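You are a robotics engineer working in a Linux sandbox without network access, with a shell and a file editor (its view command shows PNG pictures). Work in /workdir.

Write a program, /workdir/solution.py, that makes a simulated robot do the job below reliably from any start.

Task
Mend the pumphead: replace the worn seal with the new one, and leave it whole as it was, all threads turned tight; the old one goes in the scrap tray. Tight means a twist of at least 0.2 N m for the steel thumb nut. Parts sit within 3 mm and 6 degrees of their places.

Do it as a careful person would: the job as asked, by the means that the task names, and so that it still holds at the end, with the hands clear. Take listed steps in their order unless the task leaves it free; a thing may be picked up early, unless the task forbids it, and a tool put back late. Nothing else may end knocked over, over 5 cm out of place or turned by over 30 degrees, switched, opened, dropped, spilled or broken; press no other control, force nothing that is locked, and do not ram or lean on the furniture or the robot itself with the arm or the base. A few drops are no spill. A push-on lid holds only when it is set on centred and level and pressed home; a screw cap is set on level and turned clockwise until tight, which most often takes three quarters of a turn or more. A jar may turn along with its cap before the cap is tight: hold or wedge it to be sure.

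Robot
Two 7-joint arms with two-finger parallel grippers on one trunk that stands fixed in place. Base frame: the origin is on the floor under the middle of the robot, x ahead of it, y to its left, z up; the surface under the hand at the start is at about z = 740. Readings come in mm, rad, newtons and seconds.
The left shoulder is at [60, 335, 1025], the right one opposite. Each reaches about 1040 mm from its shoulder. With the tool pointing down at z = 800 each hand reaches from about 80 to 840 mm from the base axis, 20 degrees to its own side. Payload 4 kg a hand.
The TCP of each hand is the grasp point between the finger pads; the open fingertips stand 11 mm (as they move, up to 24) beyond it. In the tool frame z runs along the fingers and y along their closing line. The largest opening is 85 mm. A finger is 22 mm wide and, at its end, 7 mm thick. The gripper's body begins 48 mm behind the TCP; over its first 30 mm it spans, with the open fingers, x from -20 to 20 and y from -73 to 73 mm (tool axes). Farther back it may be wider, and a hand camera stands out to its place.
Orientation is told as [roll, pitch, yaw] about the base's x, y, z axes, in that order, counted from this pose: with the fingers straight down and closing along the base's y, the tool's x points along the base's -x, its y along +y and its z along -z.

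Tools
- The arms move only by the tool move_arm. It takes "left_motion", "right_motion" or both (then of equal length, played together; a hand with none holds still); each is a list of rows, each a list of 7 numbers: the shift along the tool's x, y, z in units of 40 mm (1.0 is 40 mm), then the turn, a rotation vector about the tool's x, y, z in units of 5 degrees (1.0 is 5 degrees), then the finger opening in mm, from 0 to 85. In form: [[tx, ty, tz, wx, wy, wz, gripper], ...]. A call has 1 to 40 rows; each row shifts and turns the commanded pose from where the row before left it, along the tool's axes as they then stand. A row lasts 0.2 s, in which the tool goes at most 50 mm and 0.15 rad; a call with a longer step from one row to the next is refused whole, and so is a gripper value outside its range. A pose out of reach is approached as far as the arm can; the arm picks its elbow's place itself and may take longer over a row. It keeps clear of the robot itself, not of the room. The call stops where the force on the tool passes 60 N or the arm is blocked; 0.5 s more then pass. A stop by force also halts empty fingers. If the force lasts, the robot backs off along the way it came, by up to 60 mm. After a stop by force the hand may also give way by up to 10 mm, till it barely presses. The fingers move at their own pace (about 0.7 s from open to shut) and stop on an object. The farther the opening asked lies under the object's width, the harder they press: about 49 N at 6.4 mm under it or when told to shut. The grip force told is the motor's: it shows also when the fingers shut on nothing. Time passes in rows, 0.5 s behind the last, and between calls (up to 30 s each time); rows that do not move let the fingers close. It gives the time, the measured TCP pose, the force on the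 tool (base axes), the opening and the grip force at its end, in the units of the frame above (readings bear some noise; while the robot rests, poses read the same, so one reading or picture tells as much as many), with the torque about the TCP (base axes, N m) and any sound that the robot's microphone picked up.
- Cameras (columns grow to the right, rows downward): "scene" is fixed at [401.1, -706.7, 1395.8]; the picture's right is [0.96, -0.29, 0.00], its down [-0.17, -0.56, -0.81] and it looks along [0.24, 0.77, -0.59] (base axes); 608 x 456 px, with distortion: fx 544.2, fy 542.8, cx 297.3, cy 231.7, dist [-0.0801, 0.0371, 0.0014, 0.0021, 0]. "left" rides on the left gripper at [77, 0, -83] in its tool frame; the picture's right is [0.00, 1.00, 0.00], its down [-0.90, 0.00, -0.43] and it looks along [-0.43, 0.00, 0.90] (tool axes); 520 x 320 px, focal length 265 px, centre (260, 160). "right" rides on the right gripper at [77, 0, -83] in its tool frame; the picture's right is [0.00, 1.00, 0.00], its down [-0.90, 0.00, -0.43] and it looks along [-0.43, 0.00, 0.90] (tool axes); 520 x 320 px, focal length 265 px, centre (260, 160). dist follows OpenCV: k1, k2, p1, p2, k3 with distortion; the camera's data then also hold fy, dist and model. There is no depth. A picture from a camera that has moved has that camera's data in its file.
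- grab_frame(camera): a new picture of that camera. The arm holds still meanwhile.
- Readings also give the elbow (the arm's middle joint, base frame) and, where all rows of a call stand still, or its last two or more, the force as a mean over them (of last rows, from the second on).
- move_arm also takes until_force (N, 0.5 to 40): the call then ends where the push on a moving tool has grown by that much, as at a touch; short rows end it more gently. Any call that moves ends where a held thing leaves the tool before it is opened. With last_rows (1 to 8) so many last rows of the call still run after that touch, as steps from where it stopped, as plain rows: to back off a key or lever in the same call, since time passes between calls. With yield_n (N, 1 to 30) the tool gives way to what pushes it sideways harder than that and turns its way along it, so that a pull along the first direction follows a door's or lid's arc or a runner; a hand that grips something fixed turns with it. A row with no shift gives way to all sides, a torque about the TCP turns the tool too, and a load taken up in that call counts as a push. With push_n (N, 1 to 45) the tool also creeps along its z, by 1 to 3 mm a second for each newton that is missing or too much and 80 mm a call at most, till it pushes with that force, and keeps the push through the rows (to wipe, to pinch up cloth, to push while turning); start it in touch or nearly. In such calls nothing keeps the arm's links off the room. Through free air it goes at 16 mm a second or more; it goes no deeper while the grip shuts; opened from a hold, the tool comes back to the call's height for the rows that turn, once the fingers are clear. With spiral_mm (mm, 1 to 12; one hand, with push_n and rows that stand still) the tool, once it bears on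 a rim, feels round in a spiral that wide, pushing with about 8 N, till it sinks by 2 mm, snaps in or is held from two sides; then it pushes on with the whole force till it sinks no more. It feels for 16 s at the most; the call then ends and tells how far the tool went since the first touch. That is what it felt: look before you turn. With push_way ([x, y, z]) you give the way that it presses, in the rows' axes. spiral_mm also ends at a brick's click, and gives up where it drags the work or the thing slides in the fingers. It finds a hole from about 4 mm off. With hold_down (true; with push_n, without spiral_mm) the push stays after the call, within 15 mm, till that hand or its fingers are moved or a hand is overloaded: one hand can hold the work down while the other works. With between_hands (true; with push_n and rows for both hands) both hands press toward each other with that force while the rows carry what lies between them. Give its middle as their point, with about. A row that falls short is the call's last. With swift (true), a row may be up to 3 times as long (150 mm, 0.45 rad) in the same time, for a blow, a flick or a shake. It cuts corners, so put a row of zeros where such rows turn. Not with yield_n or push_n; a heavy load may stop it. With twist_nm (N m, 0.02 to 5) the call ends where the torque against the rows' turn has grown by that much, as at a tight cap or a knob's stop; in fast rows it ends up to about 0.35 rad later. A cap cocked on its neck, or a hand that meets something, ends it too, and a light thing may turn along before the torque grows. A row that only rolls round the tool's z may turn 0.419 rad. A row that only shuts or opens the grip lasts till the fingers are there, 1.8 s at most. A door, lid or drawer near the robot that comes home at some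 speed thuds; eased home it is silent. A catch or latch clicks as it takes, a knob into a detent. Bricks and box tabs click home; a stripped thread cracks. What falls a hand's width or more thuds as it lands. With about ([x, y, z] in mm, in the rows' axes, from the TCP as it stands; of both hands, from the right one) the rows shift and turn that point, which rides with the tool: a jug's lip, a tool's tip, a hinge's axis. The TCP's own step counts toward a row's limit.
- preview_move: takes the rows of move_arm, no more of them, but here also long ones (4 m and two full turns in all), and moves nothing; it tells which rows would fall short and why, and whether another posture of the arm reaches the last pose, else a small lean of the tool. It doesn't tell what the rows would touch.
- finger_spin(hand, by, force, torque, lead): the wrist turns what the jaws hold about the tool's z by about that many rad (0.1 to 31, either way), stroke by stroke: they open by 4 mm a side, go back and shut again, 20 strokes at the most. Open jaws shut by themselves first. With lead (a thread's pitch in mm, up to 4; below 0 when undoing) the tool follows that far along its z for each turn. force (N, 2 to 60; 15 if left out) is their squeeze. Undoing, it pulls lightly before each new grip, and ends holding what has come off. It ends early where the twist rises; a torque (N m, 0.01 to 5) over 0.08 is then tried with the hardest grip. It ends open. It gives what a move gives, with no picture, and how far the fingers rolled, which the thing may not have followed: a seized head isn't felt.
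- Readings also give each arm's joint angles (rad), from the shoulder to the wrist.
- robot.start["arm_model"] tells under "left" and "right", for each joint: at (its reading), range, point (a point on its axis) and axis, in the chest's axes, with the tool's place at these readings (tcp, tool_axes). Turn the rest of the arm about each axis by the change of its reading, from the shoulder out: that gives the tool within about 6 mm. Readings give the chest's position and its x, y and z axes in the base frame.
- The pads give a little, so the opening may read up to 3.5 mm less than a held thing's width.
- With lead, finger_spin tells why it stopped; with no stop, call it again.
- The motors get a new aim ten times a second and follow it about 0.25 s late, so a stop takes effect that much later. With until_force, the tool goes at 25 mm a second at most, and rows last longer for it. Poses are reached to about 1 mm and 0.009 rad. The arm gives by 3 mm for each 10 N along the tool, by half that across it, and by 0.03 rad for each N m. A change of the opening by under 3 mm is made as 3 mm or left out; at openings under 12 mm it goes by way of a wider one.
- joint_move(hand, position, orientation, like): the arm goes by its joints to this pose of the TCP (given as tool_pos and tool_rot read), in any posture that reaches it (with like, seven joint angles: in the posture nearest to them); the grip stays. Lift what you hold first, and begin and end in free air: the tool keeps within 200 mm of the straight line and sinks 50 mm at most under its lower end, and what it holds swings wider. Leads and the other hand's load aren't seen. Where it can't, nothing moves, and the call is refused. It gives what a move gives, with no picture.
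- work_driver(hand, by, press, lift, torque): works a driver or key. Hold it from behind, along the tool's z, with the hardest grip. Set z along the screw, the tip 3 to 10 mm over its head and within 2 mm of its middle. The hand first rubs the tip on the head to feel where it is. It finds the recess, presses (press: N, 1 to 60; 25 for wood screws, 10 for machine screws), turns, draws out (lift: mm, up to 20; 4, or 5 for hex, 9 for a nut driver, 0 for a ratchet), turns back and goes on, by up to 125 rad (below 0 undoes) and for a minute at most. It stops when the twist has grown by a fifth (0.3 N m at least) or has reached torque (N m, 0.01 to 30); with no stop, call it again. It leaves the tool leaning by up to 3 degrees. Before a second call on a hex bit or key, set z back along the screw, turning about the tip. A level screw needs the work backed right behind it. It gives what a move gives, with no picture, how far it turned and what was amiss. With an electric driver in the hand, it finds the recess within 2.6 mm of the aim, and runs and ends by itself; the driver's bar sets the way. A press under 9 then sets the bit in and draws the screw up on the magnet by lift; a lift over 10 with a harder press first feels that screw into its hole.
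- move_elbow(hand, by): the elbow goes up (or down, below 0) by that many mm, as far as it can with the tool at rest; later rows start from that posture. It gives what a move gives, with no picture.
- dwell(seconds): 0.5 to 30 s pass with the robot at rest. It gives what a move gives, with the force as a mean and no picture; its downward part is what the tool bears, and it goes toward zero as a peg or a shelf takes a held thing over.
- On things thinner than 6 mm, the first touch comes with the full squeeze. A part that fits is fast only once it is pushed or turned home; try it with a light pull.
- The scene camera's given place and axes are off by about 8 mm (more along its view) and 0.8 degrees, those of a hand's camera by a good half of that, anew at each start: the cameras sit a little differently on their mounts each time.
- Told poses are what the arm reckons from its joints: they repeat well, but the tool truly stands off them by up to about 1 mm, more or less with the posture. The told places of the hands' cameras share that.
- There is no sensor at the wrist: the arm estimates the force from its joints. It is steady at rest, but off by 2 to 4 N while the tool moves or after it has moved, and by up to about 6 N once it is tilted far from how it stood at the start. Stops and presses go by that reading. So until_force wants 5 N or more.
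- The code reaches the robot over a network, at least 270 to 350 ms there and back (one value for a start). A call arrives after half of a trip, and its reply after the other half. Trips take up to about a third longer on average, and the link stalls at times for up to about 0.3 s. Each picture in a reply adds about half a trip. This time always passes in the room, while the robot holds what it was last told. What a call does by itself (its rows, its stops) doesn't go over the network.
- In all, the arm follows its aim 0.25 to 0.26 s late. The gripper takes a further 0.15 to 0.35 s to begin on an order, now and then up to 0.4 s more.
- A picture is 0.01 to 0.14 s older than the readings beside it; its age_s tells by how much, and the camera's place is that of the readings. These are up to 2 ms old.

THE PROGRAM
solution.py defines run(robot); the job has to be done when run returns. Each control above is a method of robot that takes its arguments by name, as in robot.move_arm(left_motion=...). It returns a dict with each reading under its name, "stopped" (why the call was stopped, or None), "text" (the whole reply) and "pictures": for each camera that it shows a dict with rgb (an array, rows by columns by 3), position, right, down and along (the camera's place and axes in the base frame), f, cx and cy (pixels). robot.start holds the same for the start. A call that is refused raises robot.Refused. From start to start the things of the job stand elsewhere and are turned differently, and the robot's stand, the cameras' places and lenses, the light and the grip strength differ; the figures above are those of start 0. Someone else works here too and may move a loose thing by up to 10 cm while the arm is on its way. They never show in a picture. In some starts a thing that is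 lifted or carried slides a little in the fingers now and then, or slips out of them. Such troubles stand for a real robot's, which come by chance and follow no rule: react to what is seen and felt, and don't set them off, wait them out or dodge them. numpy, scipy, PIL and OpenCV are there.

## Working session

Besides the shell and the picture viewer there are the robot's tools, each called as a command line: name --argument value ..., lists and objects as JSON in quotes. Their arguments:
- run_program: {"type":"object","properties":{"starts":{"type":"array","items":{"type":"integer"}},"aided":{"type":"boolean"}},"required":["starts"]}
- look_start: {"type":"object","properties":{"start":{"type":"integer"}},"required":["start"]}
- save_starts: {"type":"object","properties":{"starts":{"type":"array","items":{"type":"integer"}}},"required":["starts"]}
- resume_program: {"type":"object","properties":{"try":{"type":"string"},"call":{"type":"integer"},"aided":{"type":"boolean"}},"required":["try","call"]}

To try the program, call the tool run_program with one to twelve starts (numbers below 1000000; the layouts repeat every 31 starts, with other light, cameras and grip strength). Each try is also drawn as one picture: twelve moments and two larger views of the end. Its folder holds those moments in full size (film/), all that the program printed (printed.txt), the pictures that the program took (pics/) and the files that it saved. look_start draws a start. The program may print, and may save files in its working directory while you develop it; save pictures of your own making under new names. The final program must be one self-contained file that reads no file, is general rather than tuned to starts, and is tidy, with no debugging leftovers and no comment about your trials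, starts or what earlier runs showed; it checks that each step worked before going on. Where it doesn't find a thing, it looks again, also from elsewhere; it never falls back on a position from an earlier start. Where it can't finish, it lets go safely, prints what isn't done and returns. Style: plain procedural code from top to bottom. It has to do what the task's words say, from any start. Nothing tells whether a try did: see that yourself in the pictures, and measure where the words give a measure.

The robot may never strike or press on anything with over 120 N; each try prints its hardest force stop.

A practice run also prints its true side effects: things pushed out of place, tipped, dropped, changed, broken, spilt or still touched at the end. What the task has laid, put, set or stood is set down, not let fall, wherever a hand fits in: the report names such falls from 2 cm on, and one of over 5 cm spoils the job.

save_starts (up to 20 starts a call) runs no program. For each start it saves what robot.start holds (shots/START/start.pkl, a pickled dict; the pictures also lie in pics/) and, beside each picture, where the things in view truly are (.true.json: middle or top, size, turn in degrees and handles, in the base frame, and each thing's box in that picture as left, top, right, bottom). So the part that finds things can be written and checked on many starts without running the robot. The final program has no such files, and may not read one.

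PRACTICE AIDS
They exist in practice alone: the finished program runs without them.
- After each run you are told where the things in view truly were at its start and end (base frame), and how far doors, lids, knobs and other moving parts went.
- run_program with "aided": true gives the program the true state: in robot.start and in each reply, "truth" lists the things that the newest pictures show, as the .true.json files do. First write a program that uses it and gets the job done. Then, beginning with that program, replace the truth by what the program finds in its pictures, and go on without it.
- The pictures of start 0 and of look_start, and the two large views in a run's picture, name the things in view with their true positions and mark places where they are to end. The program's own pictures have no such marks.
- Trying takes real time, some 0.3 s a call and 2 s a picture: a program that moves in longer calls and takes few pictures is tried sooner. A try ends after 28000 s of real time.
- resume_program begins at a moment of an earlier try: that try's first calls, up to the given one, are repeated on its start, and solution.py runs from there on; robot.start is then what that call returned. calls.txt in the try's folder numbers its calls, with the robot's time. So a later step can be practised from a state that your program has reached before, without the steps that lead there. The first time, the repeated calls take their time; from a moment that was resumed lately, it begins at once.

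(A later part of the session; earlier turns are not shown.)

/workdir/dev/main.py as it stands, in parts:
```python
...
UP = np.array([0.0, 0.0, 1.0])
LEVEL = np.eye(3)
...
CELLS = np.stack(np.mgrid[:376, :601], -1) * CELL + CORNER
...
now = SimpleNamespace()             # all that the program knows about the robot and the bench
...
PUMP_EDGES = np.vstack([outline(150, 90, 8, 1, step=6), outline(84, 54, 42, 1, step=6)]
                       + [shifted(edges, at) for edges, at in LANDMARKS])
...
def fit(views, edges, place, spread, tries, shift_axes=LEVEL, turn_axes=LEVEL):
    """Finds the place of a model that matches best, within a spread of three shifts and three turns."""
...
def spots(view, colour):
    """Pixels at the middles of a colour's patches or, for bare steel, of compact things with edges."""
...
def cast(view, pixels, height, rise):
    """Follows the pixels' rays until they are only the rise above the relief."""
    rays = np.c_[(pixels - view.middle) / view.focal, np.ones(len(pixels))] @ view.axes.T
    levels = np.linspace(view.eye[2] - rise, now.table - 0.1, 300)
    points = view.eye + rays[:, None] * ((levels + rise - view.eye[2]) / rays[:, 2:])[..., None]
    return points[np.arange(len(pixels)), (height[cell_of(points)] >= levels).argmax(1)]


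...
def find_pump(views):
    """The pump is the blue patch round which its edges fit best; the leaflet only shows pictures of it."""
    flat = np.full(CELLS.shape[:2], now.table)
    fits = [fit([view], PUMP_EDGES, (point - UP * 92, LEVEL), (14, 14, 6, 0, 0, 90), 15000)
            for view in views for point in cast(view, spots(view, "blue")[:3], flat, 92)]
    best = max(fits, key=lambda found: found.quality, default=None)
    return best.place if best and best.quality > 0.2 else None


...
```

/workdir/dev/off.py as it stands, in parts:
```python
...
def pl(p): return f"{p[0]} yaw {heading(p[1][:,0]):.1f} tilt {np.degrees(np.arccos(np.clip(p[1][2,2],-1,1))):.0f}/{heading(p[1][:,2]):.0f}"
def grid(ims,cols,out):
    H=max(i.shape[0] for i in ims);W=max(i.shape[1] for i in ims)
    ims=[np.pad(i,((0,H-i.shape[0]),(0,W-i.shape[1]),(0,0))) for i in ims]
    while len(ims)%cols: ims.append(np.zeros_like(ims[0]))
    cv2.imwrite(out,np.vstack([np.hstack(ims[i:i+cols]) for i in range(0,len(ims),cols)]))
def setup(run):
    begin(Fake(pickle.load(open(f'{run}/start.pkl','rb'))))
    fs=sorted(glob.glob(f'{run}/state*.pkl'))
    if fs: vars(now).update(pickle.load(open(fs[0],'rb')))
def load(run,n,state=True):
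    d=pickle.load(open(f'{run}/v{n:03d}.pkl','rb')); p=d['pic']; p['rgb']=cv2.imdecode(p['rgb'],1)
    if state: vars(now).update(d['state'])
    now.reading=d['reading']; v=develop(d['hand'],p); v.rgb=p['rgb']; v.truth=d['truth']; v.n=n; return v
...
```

```bash
cd /workdir/dev && cat > b3.py <<'EOF'
from off import *
for run in sorted(glob.glob('/workdir/runs/018*')):
    setup(run); fs=sorted(int(f[-7:-4]) for f in glob.glob(run+'/v*.pkl'))
    for n in fs[:4]:
        v=load(run,n); flat=np.full(CELLS.shape[:2],now.table)
        for p in cast(v,spots(v,'blue')[:3],flat,92):
            t=time.time(); f=fit([v],PUMP_EDGES,(p-UP*92,LEVEL),(14,14,6,0,0,90),15000); print(run[-7:],n,f'{f.quality:.2f} {f.gain:.2f}',pl(f.place),round(time.time()-t,1))
EOF
time python b3.py
```

```text
_start0 4 0.33 0.21 [689.8 -46.1 740. ] yaw 89.1 tilt 0/0 1.6
_start0 4 0.14 0.04 [691.    2.8 739.6] yaw -92.0 tilt 0/0 1.5
_start0 4 0.09 0.01 [887.2  25.9 744.6] yaw 60.2 tilt 0/0 1.5
_start0 6 0.16 0.01 [652.1  -4.6 746.2] yaw -9.4 tilt 0/0 1.5
_start0 9 0.39 0.27 [689.5 -47.1 732.6] yaw -89.6 tilt 0/0 1.5
_start0 9 0.07 0.05 [ 821.3 -161.8  738.5] yaw -90.1 tilt 0/0 1.5
_start0 11 0.41 0.25 [687.3 -46.4 733.1] yaw -89.3 tilt 0/0 1.5
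start22 4 0.15 0.05 [687.9 -82.  743.3] yaw -89.5 tilt 0/0 1.4
start22 4 0.17 0.05 [688.4 -50.9 742.9] yaw -90.4 tilt 0/0 1.4
start22 9 0.37 0.24 [690.8 -97.6 733.2] yaw 89.9 tilt 0/0 1.4
start22 9 0.09 -0.00 [ 819.2 -152.1  744. ] yaw 60.9 tilt 0/0 1.5
start22 9 0.17 0.04 [690.5 -48.6 735. ] yaw 89.1 tilt 0/0 1.5
start22 11 0.38 0.26 [692.  -97.  733.2] yaw 89.6 tilt 0/0 1.5
start22 11 0.11 0.05 [671.1 -52.5 744.4] yaw -78.5 tilt 0/0 1.5
_start9 4 0.35 0.23 [632.1  46.7 745.4] yaw 90.0 tilt 0/0 1.5
_start9 4 0.15 0.04 [632.1  95.9 744.4] yaw -87.9 tilt 0/0 1.5
_start9 4 0.12 -0.00 [917.6  93.8 747.9] yaw -87.1 tilt 0/0 1.5
_start9 6 0.39 0.18 [630.3  47.6 743.9] yaw -90.0 tilt 0/0 1.5
_start9 6 0.13 0.06 [702.3  -8.2 741. ] yaw -89.8 tilt 0/0 1.5
_start9 6 0.08 0.02 [627.   97.8 745.4] yaw -86.6 tilt 0/0 1.5
_start9 9 0.39 0.23 [632.9  48.  742.6] yaw 90.3 tilt 0/0 1.6
_start9 9 0.17 0.08 [632.5  25.2 742.2] yaw 89.9 tilt 0/0 1.6
_start9 9 0.11 -0.01 [756.  -53.3 735.3] yaw 52.6 tilt 0/0 1.5
_start9 11 0.03 0.04 [709.2 -52.7 740.8] yaw -89.0 tilt 0/0 1.4
real	0m37.257s
user	0m37.429s
sys	0m0.468s
```

```bash
cd /workdir && sed -i 's/best.quality > 0.2 else None/best.quality > 0.24 else None/' dev/main.py && cat > dev/mk.sh <<'EOF'
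#!/bin/bash
cd /workdir && cat dev/main.py dev/wrap.py $1 > solution.py && python -m py_compile solution.py && echo built
EOF
chmod +x dev/mk.sh && dev/mk.sh
```

```text
built
```

run_program --starts '[0,9,22,17]' --aided true

```text
start 0: the program ran to its end; ended at 556 s after 205 calls; force stops 0; side effects: none; picture: runs/019_start0/film.png
truly, at the start (base frame, mm): wash housing middle [688.0, -50.0, 789.0], turned -90.0 degrees; seal middle [540.0, 94.0, 744.0], turned -150.0 degrees; steel head block middle [688.0, -50.0, 811.0], turned -90.0 degrees; clamp bar middle [688.0, -50.0, 830.0], turned -90.0 degrees; steel thumb nut middle [688.0, -25.0, 842.0], turned -90.0 degrees; steel thumb nut middle [688.0, -75.0, 842.0], turned -90.0 degrees; scrap top [725.0, -233.0, 744.0], turned -79.0 degrees; dark parts board middle [690.0, 191.0, 746.0], turned -97.0 degrees
truly, at the end (base frame, mm): wash housing middle [688.0, -49.0, 789.0], turned -90.0 degrees; seal middle [540.0, 94.0, 744.0], turned -150.0 degrees; steel head block middle [688.0, -49.0, 811.0], turned -90.0 degrees; clamp bar middle [581.0, -169.0, 744.0], turned -90.0 degrees; steel thumb nut middle [591.0, -21.0, 747.0], turned -81.0 degrees; steel thumb nut middle [591.0, -90.0, 747.0], turned -92.0 degrees; scrap top [725.0, -233.0, 744.0], turned -79.0 degrees; red fitting middle [502.0, 587.0, 747.0], turned 90.0 degrees
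                                                                                                                                                                                                                                                                                                                                                                                                                                                                                                                                                                                                                                                                                                                                                                                                                                                                                                                                                                                                                                                                                                                                                                                                                                                                                                                                                                                                                                                                                                                                                                                                                                                                                                                                                                                                                                                                                                                                                                                                                                                                                                                                                                                                                                                                                                                                                                                                                                                                                                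                                                                                                  .

start 9: the program ran to its end; ended at 502 s after 200 calls; force stops 0; side effects: none; picture: runs/019_start9/film.png
truly, at the start (base frame, mm): wash housing middle [638.0, 50.0, 789.0], turned -90.0 degrees; seal middle [587.0, 36.0, 749.0], turned 87.0 degrees; steel head block middle [638.0, 50.0, 811.0], turned -90.0 degrees; clamp bar middle [638.0, 50.0, 830.0], turned -90.0 degrees; steel thumb nut middle [638.0, 75.0, 842.0], turned -90.0 degrees; steel thumb nut middle [638.0, 25.0, 842.0], turned -90.0 degrees; scrap top [611.0, -88.0, 744.0], turned -88.0 degrees; dark parts board middle [506.0, 282.0, 746.0], turned -128.0 degrees; scrap tray middle [611.0, -88.0, 751.0], turned -88.0 degrees; pump leaflet middle [858.0, 69.0, 873.0], turned -90.0 degrees
truly, at the end (base frame, mm): wash housing middle [638.0, 50.0, 789.0], turned -90.0 degrees; backup ring middle [638.0, 50.0, 800.0], turned -90.0 degrees; seal middle [587.0, 36.0, 749.0], turned 87.0 degrees; steel head block middle [441.0, 69.0, 755.0], turned -90.0 degrees; clamp bar middle [661.0, 199.0, 744.0], turned -105.0 degrees; steel thumb nut middle [541.0, 80.0, 747.0], turned -168.0 degrees; steel thumb nut middle [530.0, 20.0, 747.0], turned 135.0 degrees; worn seal middle [638.0, 50.0, 808.0], turned -90.0 degrees; scrap top [611.0, -88.0, 744.0], turned -88.0 degrees; scrap tray middle [611.0, -88.0, 751.0], turned -88.0 degrees; pump leaflet middle [858.0, 69.0, 873.0], turned -90.0 degrees; dark parts board middle [506.0, 282.0, 746.0], turned -128.0 degrees
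                                                                                                                                                                                                                                                                                                                                                                                                                                                                                                                                                                                                                                                                                                                                                                                                                                                                                                                                                                                                                                                                                                                                                                                                                                                                                                                                                                                                                                                                                                                                                                                                                                                                                                                                                                                                                                                                                                                                                                                                                                                                                                                                                                                                                                                                                                                                                                                                                                                                                                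                                                                                                  .

start 22: the program ran to its end; ended at 725 s after 241 calls; force stops 0; side effects: none; picture: runs/019_start22/film.png
truly, at the start (base frame, mm): wash housing middle [688.0, -100.0, 789.0], turned -90.0 degrees; seal middle [610.0, 199.0, 749.0], turned -178.0 degrees; steel head block middle [688.0, -100.0, 811.0], turned -90.0 degrees; clamp bar middle [688.0, -100.0, 830.0], turned -90.0 degrees; steel thumb nut middle [688.0, -75.0, 842.0], turned -90.0 degrees; steel thumb nut middle [688.0, -125.0, 842.0], turned -90.0 degrees; scrap top [676.0, -259.0, 744.0], turned -115.0 degrees; dark parts board middle [691.0, 110.0, 746.0], turned -88.0 degrees; scrap tray middle [676.0, -259.0, 751.0], turned -115.0 degrees
truly, at the end (base frame, mm): wash housing middle [688.0, -99.0, 789.0], turned -89.0 degrees; seal middle [610.0, 199.0, 749.0], turned -178.0 degrees; steel head block middle [688.0, -99.0, 811.0], turned -89.0 degrees; clamp bar middle [550.0, -210.0, 744.0], turned -90.0 degrees; steel thumb nut middle [599.0, -136.0, 747.0], turned 97.0 degrees; steel thumb nut middle [589.0, -70.0, 747.0], turned -86.0 degrees; scrap top [676.0, -259.0, 744.0], turned -115.0 degrees; scrap tray middle [676.0, -259.0, 751.0], turned -115.0 degrees; pump leaflet middle [928.0, -74.0, 873.0], turned -92.0 degrees; dark parts board middle [691.0, 110.0, 746.0], turned -88.0 degrees
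                                                                                                                                                                                                                                                                                                                                                                                                                                                                                                                                                                                                                                                                                                                                                                                                                                                                                                                                                                                                                                                                                                                                                                                                                                                                                                                                                                                                                                                                                                                                                                                                                                                                                                                                                                                                                                                                                                                                                                                                                                                                                                                                                                                                                                                                                                                                                                                                                                                                                                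                                                                                                  .

start 17: the program ran to its end; ended at 549 s after 204 calls; force stops 0; side effects: none; picture: runs/019_start17/film.png
truly, at the start (base frame, mm): wash housing middle [688.0, 0.0, 789.0], turned -90.0 degrees; seal middle [539.0, 195.0, 752.0], turned -33.0 degrees; steel head block middle [688.0, 0.0, 811.0], turned -90.0 degrees; clamp bar middle [688.0, 0.0, 830.0], turned -90.0 degrees; steel thumb nut middle [688.0, 25.0, 842.0], turned -90.0 degrees; steel thumb nut middle [688.0, -25.0, 842.0], turned -90.0 degrees; scrap top [576.0, -157.0, 744.0], turned -85.0 degrees; dark parts board middle [550.0, 206.0, 746.0], turned -51.0 degrees; scrap tray middle [576.0, -157.0, 751.0], turned -85.0 degrees
truly, at the end (base frame, mm): wash housing middle [688.0, 0.0, 789.0], turned -90.0 degrees; seal middle [539.0, 195.0, 752.0], turned -33.0 degrees; steel head block middle [431.0, -93.0, 755.0], turned -90.0 degrees; clamp bar middle [511.0, -2.0, 744.0], turned -90.0 degrees; steel thumb nut middle [591.0, -30.0, 747.0], turned -79.0 degrees; scrap top [576.0, -157.0, 744.0], turned -85.0 degrees; scrap tray middle [576.0, -157.0, 751.0], turned -85.0 degrees; red fitting middle [502.0, 637.0, 747.0], turned 90.0 degrees; dark parts board middle [550.0, 206.0, 746.0], turned -51.0 degrees; pump leaflet middle [897.0, 157.0, 873.0], turned -80.0 degrees
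                                                                                                                                                                                                                                                                                                                                                                                                                                                                                                                                                                                                                                                                                                                                                                                                                                                                                                                                                                                                                                                                                                                                                                                                                                                                                                                                                                                                                                                                                                                                                                                                                                                                                                                                                                                                                                                                                                                                                                                                                                                                                                                                                                                                                                                                                                                                                                                                                                                                                                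                                                                                                  .
```

```bash
cd /workdir; for s in 0 9 22 17; do echo "#### $s"; grep -vE '^(  identify|  fit|  plan_| *\.$)' runs/019_start$s/printed.txt | tail -n 14 | cut -c1-260; done
```

```text
#### 0
   [197] 528s r n=11 p=[686.6 -49.4 827.9] r=[ -0.1  -0.1 -89.9] j7=0.87 F=[ 0.1 -0.3  1.9] Tz=0.09 o=51.7 g=0.1 {'until_force': 7.0}  
  lower: -0.2 (0.0s cpu)
   [198] 530s r n=2 p=[687.  -49.3 827.9] r=[ -0.1  -0.1 -89.9] j7=0.87 F=[2.1 0.1 2. ] Tz=0.06 o=33.6 g=49.2   
   [199] 531s r n=8 p=[686.7 -48.6 867. ] r=[ -0.1   0.  -89.9] j7=0.90 F=[0.7 0.2 0.6] Tz=-0.27 o=0.0 g=36.7  STOP stopped in row 6 (right hand): the held thing left the tool; the comma 
The head block: it slipped out of the fingers.
   [200] 532s r n=1 p=[686.5 -48.8 881. ] r=[ -0.1   0.  -89.9] j7=0.91 F=[0.5 0.5 0.5] Tz=-0.08 o=0.0 g=37.1   
   [201] 534s r n=2 p=[686.5 -50.  946.5] r=[  0.3   0.1 -87.8] j7=1.03 F=[ 0.2 -0.9  0.9] Tz=-0.06 o=60.1 g=0.1   
   [202] picture right
   [203] 541s r n=8 p=[689.1 -58.2 915.7] r=[  -0.1   -0.1 -138.7] j7=0.12 F=[0.  0.8 0.7] Tz=-0.07 o=60.1 g=0.0   
   [204] picture right
  inspect: head block True from [688.4 -57.8 800.6] yaw 90.3 tilt 180/0 (10.4s cpu)
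  find: head block [675.6 -53.  787. ] yaw 89.7 tilt 6/-20 TRUE [688. -49. 811.] yaw -90.0 tilt 0 err [-12.4  -4.  -24. ] (14.1s cpu)
Stopped: the head block lies where the fingers cannot take it. Not done: head block (aside), worn seal (tray), new seal (seat), head block (seat), clamp bar (seat), outlet nut (seat), inlet nut (seat).
   [205] 556s r n=15 p=[ 379.3 -429.5 1050.2] r=[ -0.1  -0.1 -59.9] j7=1.53 F=[-0.5  0.2  0.4] Tz=-0.06 o=84.8 g=0.1   
#### 9
  File "solution.py", line 661, in find
    if name in now.sure and confirm(name, view):
                            ~~~~~~~^^^^^^^^^^^^
  File "solution.py", line 651, in confirm
    if found.quality < (0.2 if is_seated(name) else 0.3) or not has_colour(name, [view], found.place):
                               ~~~~~~~~~^^^^^^
  File "solution.py", line 1073, in is_seated
    seat, pump = seat_of(name, hand_for(centre))
                 ~~~~~~~^^^^^^^^^^^^^^^^^^^^^^^^
  File "solution.py", line 688, in seat_of
    return centre + axes @ PARTS[name].seat, axes
                    ~~~~~^~~~~~~~~~~~~~~~~~
ValueError: matmul: Input operand 1 does not have enough dimensions (has 0, gufunc core with signature (n?,k),(k,m?)->(n?,m?) requires 1)

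#### 22
  File "solution.py", line 661, in find
    if name in now.sure and confirm(name, view):
                            ~~~~~~~^^^^^^^^^^^^
  File "solution.py", line 651, in confirm
    if found.quality < (0.2 if is_seated(name) else 0.3) or not has_colour(name, [view], found.place):
                               ~~~~~~~~~^^^^^^
  File "solution.py", line 1073, in is_seated
    seat, pump = seat_of(name, hand_for(centre))
                 ~~~~~~~^^^^^^^^^^^^^^^^^^^^^^^^
  File "solution.py", line 688, in seat_of
    return centre + axes @ PARTS[name].seat, axes
                    ~~~~~^~~~~~~~~~~~~~~~~~
ValueError: matmul: Input operand 1 does not have enough dimensions (has 0, gufunc core with signature (n?,k),(k,m?)->(n?,m?) requires 1)

#### 17
  File "solution.py", line 661, in find
    if name in now.sure and confirm(name, view):
                            ~~~~~~~^^^^^^^^^^^^
  File "solution.py", line 651, in confirm
    if found.quality < (0.2 if is_seated(name) else 0.3) or not has_colour(name, [view], found.place):
                               ~~~~~~~~~^^^^^^
  File "solution.py", line 1073, in is_seated
    seat, pump = seat_of(name, hand_for(centre))
                 ~~~~~~~^^^^^^^^^^^^^^^^^^^^^^^^
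  File "solution.py", line 688, in seat_of
    return centre + axes @ PARTS[name].seat, axes
                    ~~~~~^~~~~~~~~~~~~~~~~~
ValueError: matmul: Input operand 1 does not have enough dimensions (has 0, gufunc core with signature (n?,k),(k,m?)->(n?,m?) requires 1)
```

```bash
cd /workdir/dev && cat > tl.py <<'EOF'
import sys,glob,pickle
run=sys.argv[1]; names=sys.argv[2:]
last={}
for f in sorted(glob.glob(run+'/v*.pkl')):
    d=pickle.load(open(f,'rb'))
    for nm in names:
        cur=[(o.get('centre'),o['yaw'],o.get('tilt')) for o in d['truth'] or [] if o['name']==nm]
        if cur and cur!=last.get(nm): print(f[-7:-4],nm,cur); last[nm]=cur
EOF
for s in 0 9 22 17; do echo $s; python tl.py ../runs/019_start$s 'wash housing'; done; python - <<'EOF'
import pickle
d=pickle.load(open('/workdir/runs/019_start22/v004.pkl','rb'))
for o in d['truth']: print(o)
EOF
grep -E '^(==|The|Stop|  find:|  measure_hold|  inspect)' ../runs/019_start22/printed.txt | cut -c1-200
```

```text
0
004 wash housing [([688.0, -50.0, 789.0], -90.0, 0)]
202 wash housing [([688.0, -49.0, 789.0], -90.0, 0)]
9
004 wash housing [([638.0, 50.0, 789.0], -90.0, 0)]
22
004 wash housing [([688.0, -100.0, 789.0], -90.0, 0)]
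200 wash housing [([688.0, -99.0, 789.0], -89.0, 0)]
17
004 wash housing [([688.0, 0.0, 789.0], -90.0, 0)]
{'name': 'wash housing', 'centre': [688.0, -100.0, 789.0], 'size': [70.0, 34.0, 14.0], 'yaw': -90.0, 'tilt': 0, 'foot_top_z': [782.0, 796.0]}
{'name': 'seal', 'centre': [610.0, 199.0, 749.0], 'size': [18.0, 17.0, 9.0], 'yaw': -178.0, 'tilt': 41, 'foot_top_z': [740.0, 758.0]}
{'name': 'steel head block', 'centre': [688.0, -100.0, 811.0], 'size': [100.0, 34.0, 30.0], 'yaw': -90.0, 'tilt': 0, 'foot_top_z': [796.0, 826.0]}
{'name': 'clamp bar', 'centre': [688.0, -100.0, 830.0], 'size': [70.0, 22.0, 9.0], 'yaw': -90.0, 'tilt': 0, 'foot_top_z': [826.0, 835.0]}
{'name': 'steel thumb nut', 'centre': [688.0, -75.0, 842.0], 'size': [26.0, 26.0, 15.0], 'yaw': -90.0, 'tilt': 0, 'foot_top_z': [835.0, 850.0]}
{'name': 'steel thumb nut', 'centre': [688.0, -125.0, 842.0], 'size': [26.0, 26.0, 15.0], 'yaw': -90.0, 'tilt': 0, 'foot_top_z': [835.0, 850.0]}
{'name': 'scrap', 'top': [676.0, -259.0, 744.0], 'size': [84.0, 114.0], 'yaw': -115.0}
{'name': 'dark parts board', 'centre': [691.0, 110.0, 746.0], 'size': [170.0, 200.0, 13.0], 'yaw': -88.0, 'tilt': 0, 'foot_top_z': [740.0, 753.0]}
{'name': 'pump leaflet', 'centre': [928.0, -74.0, 873.0], 'size': [420.0, 193.0, 265.0], 'yaw': -92.0, 'tilt': 0, 'foot_top_z': [740.0, 1005.0]}
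  inspect: scrap tray True from [ 676.3 -258.7  749.4] yaw 154.9 tilt 0/0 (4.5s cpu)
  find: scrap tray [ 676.  -258.5  749.9] yaw 154.9 tilt 0/0 TRUE [ 676. -259.  751.] yaw -115.0 tilt 0 err [-0.   0.5 -1.1] (7.0s cpu)
  inspect: new seal True from [610.7 198.5 747.7] yaw -176.2 tilt 45/94 (6.8s cpu)
  find: new seal [610.4 198.3 748.4] yaw 152.0 tilt 39/91 TRUE [610. 199. 749.] yaw -178.0 tilt 41 err [ 0.4 -0.7 -0.6] (7.9s cpu)
== inlet nut -> aside at call 50, 173s
  find: inlet nut [688.  -74.8 842. ] yaw 90.0 tilt 0/0 TRUE [688. -75. 842.] yaw -90.0 tilt 0 err [-0.   0.2 -0. ] (0.3s cpu)
The inlet nut: it slipped out of the fingers.
  inspect: inlet nut True from [ 602.2 -137.6  742. ] yaw 0.0 tilt 180/-90 (6.6s cpu)
  find: inlet nut [ 599.5 -136.5  746.8] yaw 110.5 tilt 178/-88 TRUE [ 599. -136.  747.] yaw 97.0 tilt 180 err [ 0.5 -0.5 -0.2] (10.8s cpu)
== outlet nut -> aside at call 109, 339s
  find: outlet nut [ 688.  -124.3  842. ] yaw 90.0 tilt 0/0 TRUE [ 688. -125.  842.] yaw -90.0 tilt 0 err [ 0.   0.7 -0. ] (0.2s cpu)
  measure_hold: outlet nut off [ 0.2  0.3 20.5] lean -0.0 TRUE [589. -70. 776.] yaw -86.0 tilt 0 err [ 0.7  0.5 -0.4] (0.6s cpu)
  find: outlet nut [589.6 -69.9 747. ] yaw 0.0 tilt 0/0 TRUE [589. -70. 747.] yaw -86.0 tilt 0 err [ 0.6  0.1 -0. ] (0.2s cpu)
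== clamp bar -> aside at call 170, 496s
  find: clamp bar [688.2 -99.7 830. ] yaw 89.9 tilt 0/0 TRUE [ 688. -100.  830.] yaw -90.0 tilt 0 err [ 0.2  0.3 -0. ] (0.2s cpu)
  measure_hold: clamp bar off [-0.5  0.1 21.2] lean -0.0 TRUE [ 550. -211.  773.] yaw -90.0 tilt 0 err [-0.1  0.3 -0.3] (0.6s cpu)
  find: clamp bar [ 549.6 -209.4  744. ] yaw 90.5 tilt 0/0 TRUE [ 550. -210.  744.] yaw -90.0 tilt 0 err [-0.4  0.6 -0. ] (0.2s cpu)
== head block -> aside at call 188, 526s
  find: head block [688.1 -99.6 810.5] yaw 90.1 tilt 0/0 TRUE [ 688. -100.  811.] yaw -90.0 tilt 0 err [ 0.1  0.4 -0.5] (0.2s cpu)
The head block: it slipped out of the fingers.
  inspect: head block False from [ 690.8 -104.7  774.8] yaw 90.6 tilt 0/0 (11.3s cpu)
  inspect: head block True from [ 685.7 -115.   782. ] yaw 91.6 tilt 180/2 (6.2s cpu)
  find: head block [ 695.  -103.2  757.5] yaw 88.4 tilt 88/-1 TRUE [688. -99. 811.] yaw -89.0 tilt 0 err [  7.   -4.2 -53.5] (58.7s cpu)
== worn seal -> tray at call 239, 715s
```

```bash
cd /workdir && for s in 0 22; do echo "### $s"; grep -E '^(==|The|Stop|  find:|  fit:|  inspect|  identify)' runs/019_start$s/printed.txt | awk '/slipped/{c=14} c-->0' | cut -c1-230; done; grep -B8 -A1 'slipped' runs/019_start22/printed.txt | grep -E '^(   \[|The)' | cut -c1-200
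```

```text
### 0
The head block: it slipped out of the fingers.
  identify: head block points 1 q=0.21 g=0.074 [688.4 -57.8 800.6] yaw 90.3 tilt 180/0 (3.6s cpu)
  identify: head block points 1 q=0.22 g=0.072 [688.  -57.6 801.2] yaw 89.1 tilt 180/-1 (3.5s cpu)
  identify: head block points 1 q=0.22 g=0.106 [672.3 -51.4 777.4] yaw 90.0 tilt 0/0; q=0.27 g=0.095 [680.3 -42.8 771.9] yaw 90.6 tilt 90/1; q=0.22 g=0.081 [680.3 -42.7 771.5] yaw 90.4 tilt 90/-180 (3.5s cpu)
  fit: spread (1, 1, 2, 4, 4, 2) q=0.20 g=0.075 [675.6 -53.  787. ] yaw 89.7 tilt 6/-20 (0.2s cpu)
  fit: spread (2, 2, 4, 0, 0, 2) q=0.09 g=0.037 [672.9 -55.7 779.9] yaw 90.4 tilt 0/0 (0.2s cpu)
  inspect: head block True from [688.4 -57.8 800.6] yaw 90.3 tilt 180/0 (10.4s cpu)
  find: head block [675.6 -53.  787. ] yaw 89.7 tilt 6/-20 TRUE [688. -49. 811.] yaw -90.0 tilt 0 err [-12.4  -4.  -24. ] (14.1s cpu)
Stopped: the head block lies where the fingers cannot take it. Not done: head block (aside), worn seal (tray), new seal (seat), head block (seat), clamp bar (seat), outlet nut (seat), inlet nut (seat).
### 22
The inlet nut: it slipped out of the fingers.
  identify: inlet nut points 5 q=0.36 g=0.180 [ 602.2 -137.6  742. ] yaw 0.0 tilt 180/-90; q=0.00 g=0.105 [654.7 -72.7 770.8] yaw 88.8 tilt 45/-1; q=0.26 g=0.087 [ 600.2 -135.9  740.9] yaw 0.0 tilt 0/0 (4.1s cpu)
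  identify: inlet nut points 1 q=0.36 g=0.180 [ 602.3 -137.7  741.7] yaw 0.0 tilt 180/-90; q=0.26 g=0.087 [ 600.3 -136.   740.8] yaw 0.0 tilt 0/0; q=0.21 g=0.076 [ 601.2 -136.2  743. ] yaw -78.3 tilt 45/-168 (0.8s cpu)
  identify: inlet nut points 1 q=0.35 g=0.195 [ 599.1 -136.9  745.5] yaw 0.0 tilt 180/-90; q=0.36 g=0.150 [ 598.4 -137.8  740.4] yaw 0.0 tilt 0/0; q=0.28 g=0.107 [ 598.5 -138.3  742. ] yaw 155.3 tilt 45/65 (0.8s cpu)
  fit: spread (1, 1, 2, 4, 4, 2) q=0.37 g=0.189 [ 599.5 -136.5  746.8] yaw 110.5 tilt 178/-88 (0.2s cpu)
  fit: spread (2, 2, 4, 0, 0, 2) q=0.34 g=0.108 [ 599.2 -136.3  743.1] yaw 110.7 tilt 0/0 (0.2s cpu)
  inspect: inlet nut True from [ 602.2 -137.6  742. ] yaw 0.0 tilt 180/-90 (6.6s cpu)
  find: inlet nut [ 599.5 -136.5  746.8] yaw 110.5 tilt 178/-88 TRUE [ 599. -136.  747.] yaw 97.0 tilt 180 err [ 0.5 -0.5 -0.2] (10.8s cpu)
== outlet nut -> aside at call 109, 339s
  fit: spread (4, 4, 0, 0, 0, 0) q=0.39 g=0.154 [ 688.  -124.3  842. ] yaw 90.0 tilt 0/0 (0.1s cpu)
  find: outlet nut [ 688.  -124.3  842. ] yaw 90.0 tilt 0/0 TRUE [ 688. -125.  842.] yaw -90.0 tilt 0 err [ 0.   0.7 -0. ] (0.2s cpu)
  fit: spread (2.5, 0.5, 0, 0, 0, 0) q=0.53 g=0.202 [589.7 -69.5 775.6] yaw -0.1 tilt 0/-0 (0.0s cpu)
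  fit: spread (9, 0.5, 7, 0, 25, 0) q=0.54 g=0.202 [589.2 -69.6 776.2] yaw -0.1 tilt 1/-0 (0.5s cpu)
  fit: spread (4, 4, 0, 0, 0, 0) q=0.52 g=0.221 [589.6 -69.9 747. ] yaw 0.0 tilt 0/0 (0.1s cpu)
The head block: it slipped out of the fingers.
  identify: head block points 2 q=0.18 g=0.114 [ 706.6 -109.3  794.3] yaw 90.0 tilt 90/180; q=0.15 g=0.098 [ 707.6 -109.9  793.4] yaw 89.8 tilt 90/-0; q=0.06 g=0.029 [ 556.7 -230.9  750.8] yaw 100.1 tilt 90/10 (7.2s cpu)
  identify: head block points 1 q=0.09 g=0.012 [ 568.4 -216.3  760.6] yaw 111.6 tilt 90/-158; q=0.09 g=0.012 [ 567.3 -220.3  755.2] yaw 111.5 tilt 90/21; q=0.11 g=0.011 [ 565.2 -228.8  752.7] yaw 97.6 tilt 0/0 (3.6s cpu)
  identify: head block points 2 q=0.19 g=0.064 [739.4 -80.6 760.9] yaw 91.1 tilt 90/-179; q=0.05 g=0.050 [691.  -37.1 758.8] yaw 10.8 tilt 90/-79; q=0.08 g=0.027 [736.5 -73.2 760.7] yaw 90.4 tilt 180/0 (7.0s cpu)
  identify: head block points 1 q=0.14 g=0.003 [ 563.3 -154.3  757.3] yaw -107.3 tilt 0/0; q=0.04 g=0.002 [ 553.2 -168.5  760.7] yaw -96.5 tilt 90/-7; q=0.07 g=-0.002 [ 569.9 -160.4  771.9] yaw -101.9 tilt 90/168 (3.6s cpu)
  identify: head block points 1 q=0.02 g=0.013 [ 576.7 -206.7  740.8] yaw 146.8 tilt 90/57; q=0.02 g=0.012 [ 566.8 -207.1  749.9] yaw 144.2 tilt 90/-126; q=0.02 g=0.010 [ 558.9 -224.2  760.3] yaw 117.2 tilt 180/27 (3.5s cpu)
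  identify: head block points 1 q=0.17 g=0.035 [686.  -14.1 806.8] yaw -89.4 tilt 180/-179; q=0.31 g=0.034 [ 695.  -105.9  791.4] yaw 93.1 tilt 0/0; q=0.03 g=0.033 [ 711.9 -110.7  786.6] yaw 118.9 tilt 90/29 (3.7s cpu)
  identify: head block points 1 q=0.21 g=0.057 [ 690.8 -104.7  774.8] yaw 90.6 tilt 0/0; q=0.13 g=0.053 [ 688.5 -106.5  776.1] yaw 90.9 tilt 90/1; q=0.16 g=0.038 [ 693.9 -103.5  754. ] yaw 85.8 tilt 90/176 (3.7s cpu)
  identify: head block points 1 q=0.20 g=0.054 [ 692.  -107.2  758.6] yaw 91.1 tilt 0/0; q=0.13 g=0.052 [ 688.6 -106.8  774.5] yaw 90.9 tilt 90/-179; q=0.14 g=0.050 [ 693.1 -103.   753.1] yaw 85.7 tilt 90/-4 (3.5s cpu)
  identify: head block points 1 q=0.24 g=0.103 [ 673.  -106.5  777.3] yaw 90.6 tilt 0/0; q=0.06 g=0.085 [ 685.9 -102.6  766.1] yaw 94.5 tilt 90/-175; q=0.20 g=0.083 [ 672.5 -106.6  775.6] yaw 90.0 tilt 180/0 (3.5s cpu)
  fit: spread (1, 1, 2, 4, 4, 2) q=0.19 g=0.067 [ 686.6 -100.4  770.2] yaw 96.4 tilt 86/-174 (0.2s cpu)
  fit: spread (2, 2, 4, 0, 0, 2) q=0.13 g=0.008 [690.3 -97.6 774.8] yaw 91.5 tilt 0/0 (0.2s cpu)
  inspect: head block False from [ 690.8 -104.7  774.8] yaw 90.6 tilt 0/0 (11.3s cpu)
  identify: head block points 2 q=0.05 g=0.044 [ 662.9 -113.4  789.6] yaw 55.9 tilt 90/146; q=0.09 g=0.037 [ 685.2 -106.7  794.6] yaw 87.4 tilt 90/-3; q=0.22 g=0.036 [ 685.7 -115.   782. ] yaw 91.6 tilt 180/2 (6.7s cpu)
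   [97] 312s r n=14 p=[688.  -73.7 868.1] r=[ 0.   0.1 59.9] j7=-2.18 F=[0.7 1.2 1.4] Tz=0.29 o=40.4 g=0.0   
   [98] 313s r n=1 p=[688.4 -74.2 868.6] r=[ 0.1  0.  60.2] j7=-2.17 F=[0.5 1.2 1.6] Tz=0.27 o=40.4 g=0.1   
   [99] 315s r n=2 p=[688.5 -74.3 868.6] r=[ 0.   0.  60.2] j7=-2.17 F=[0.9 0.7 2.3] Tz=0.25 o=26.0 g=42.7   
   [100] 321s r n=14 p=[688.5 -74.7 869.7] r=[-0.1  0.2 10.4] j7=2.61 F=[1.  1.2 1.1] Tz=-0.03 o=26.0 g=42.8   
   [101] 322s r n=3 p=[688.5 -74.4 873.9] r=[-0.1  0.1 10.3] j7=2.61 F=[ 0.2 -1.2 -1. ] Tz=-0.1 o=26.0 g=42.5   
   [102] 324s r n=2 p=[688.  -73.1 885.1] r=[ 0.   0.2 10.3] j7=2.62 F=[ 0.2 -0.3 -1.7] Tz=-0.25 o=26.0 g=42.9   
   [103] 326s r n=5 p=[589.9 -69.9 885.8] r=[-0.1  0.3 15. ] j7=2.38 F=[ 0.2 -0.1 -0.6] Tz=0.07 o=0.0 g=30.9  STOP stopped in row 5 (right hand): the held thing left the tool; the comma ['heard: thud'
The inlet nut: it slipped out of the fingers.
   [104] 327s r n=2 p=[589.8 -69.9 824.9] r=[-0.3  0.1  4.1] j7=2.15 F=[ 0.4  1.1 -0.2] Tz=-0.07 o=60.8 g=0.5   
   [192] 533s r n=3 p=[688.5 -99.8 852.8] r=[  0.    0.1 -90. ] j7=0.89 F=[0.6 0.4 1.2] Tz=0.11 o=51.6 g=0.1   
   [193] 534s r n=2 p=[688.2 -99.6 852.8] r=[  0.    0.1 -90. ] j7=0.89 F=[0.2 1.  0.8] Tz=0.17 o=51.6 g=0.1   
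   [194] 537s r n=11 p=[688.7 -99.9 826.9] r=[ -0.1   0.1 -90. ] j7=0.87 F=[-0.2  0.   1.8] Tz=0.14 o=51.6 g=0.1 {'until_force': 7.0}  
   [195] 539s r n=2 p=[688.5 -99.6 827.8] r=[  0.    0.1 -90. ] j7=0.87 F=[-2.  -0.2  1.6] Tz=0.16 o=33.6 g=42.8   
   [196] 542s r n=8 p=[689.1 -99.5 892.3] r=[  0.1   0.2 -90. ] j7=0.92 F=[-0.4  0.5 -1.6] Tz=0.03 o=28.4 g=1.7   
   [197] 543s r n=10 p=[686.6 -99.  888.4] r=[  0.    0.1 -90.1] j7=0.90 F=[-0.7  0.2  0.5] Tz=0.05 o=0.0 g=34.4  STOP stopped in row 1 (right hand): the held thing left the tool; the comma 
The head block: it slipped out of the fingers.
   [198] 546s r n=14 p=[ 379.1 -429.8 1049.7] r=[  0.1  -0.2 -60.1] j7=1.62 F=[-2.2  2.5  0. ] Tz=-0.05 o=0.0 g=34.7   
```

```bash
cd /workdir/dev && cat > o2.py <<'EOF'
from off import *
ims=[]
for run,ns in (('019_start0',(202,204)),('019_start22',(106,108,200,202))):
    run='/workdir/runs/'+run; setup(run)
    fs=sorted(int(f[-7:-4]) for f in glob.glob(run+'/v*.pkl'))
    for n in ns:
        n=min(fs,key=lambda k:abs(k-n)); v=load(run,n); ims.append(v.rgb[:,:,::-1]); print(n)
grid(ims,3,'/tmp/m1.png')
EOF
python o2.py
```

```text
202
204
105
109
200
202
```

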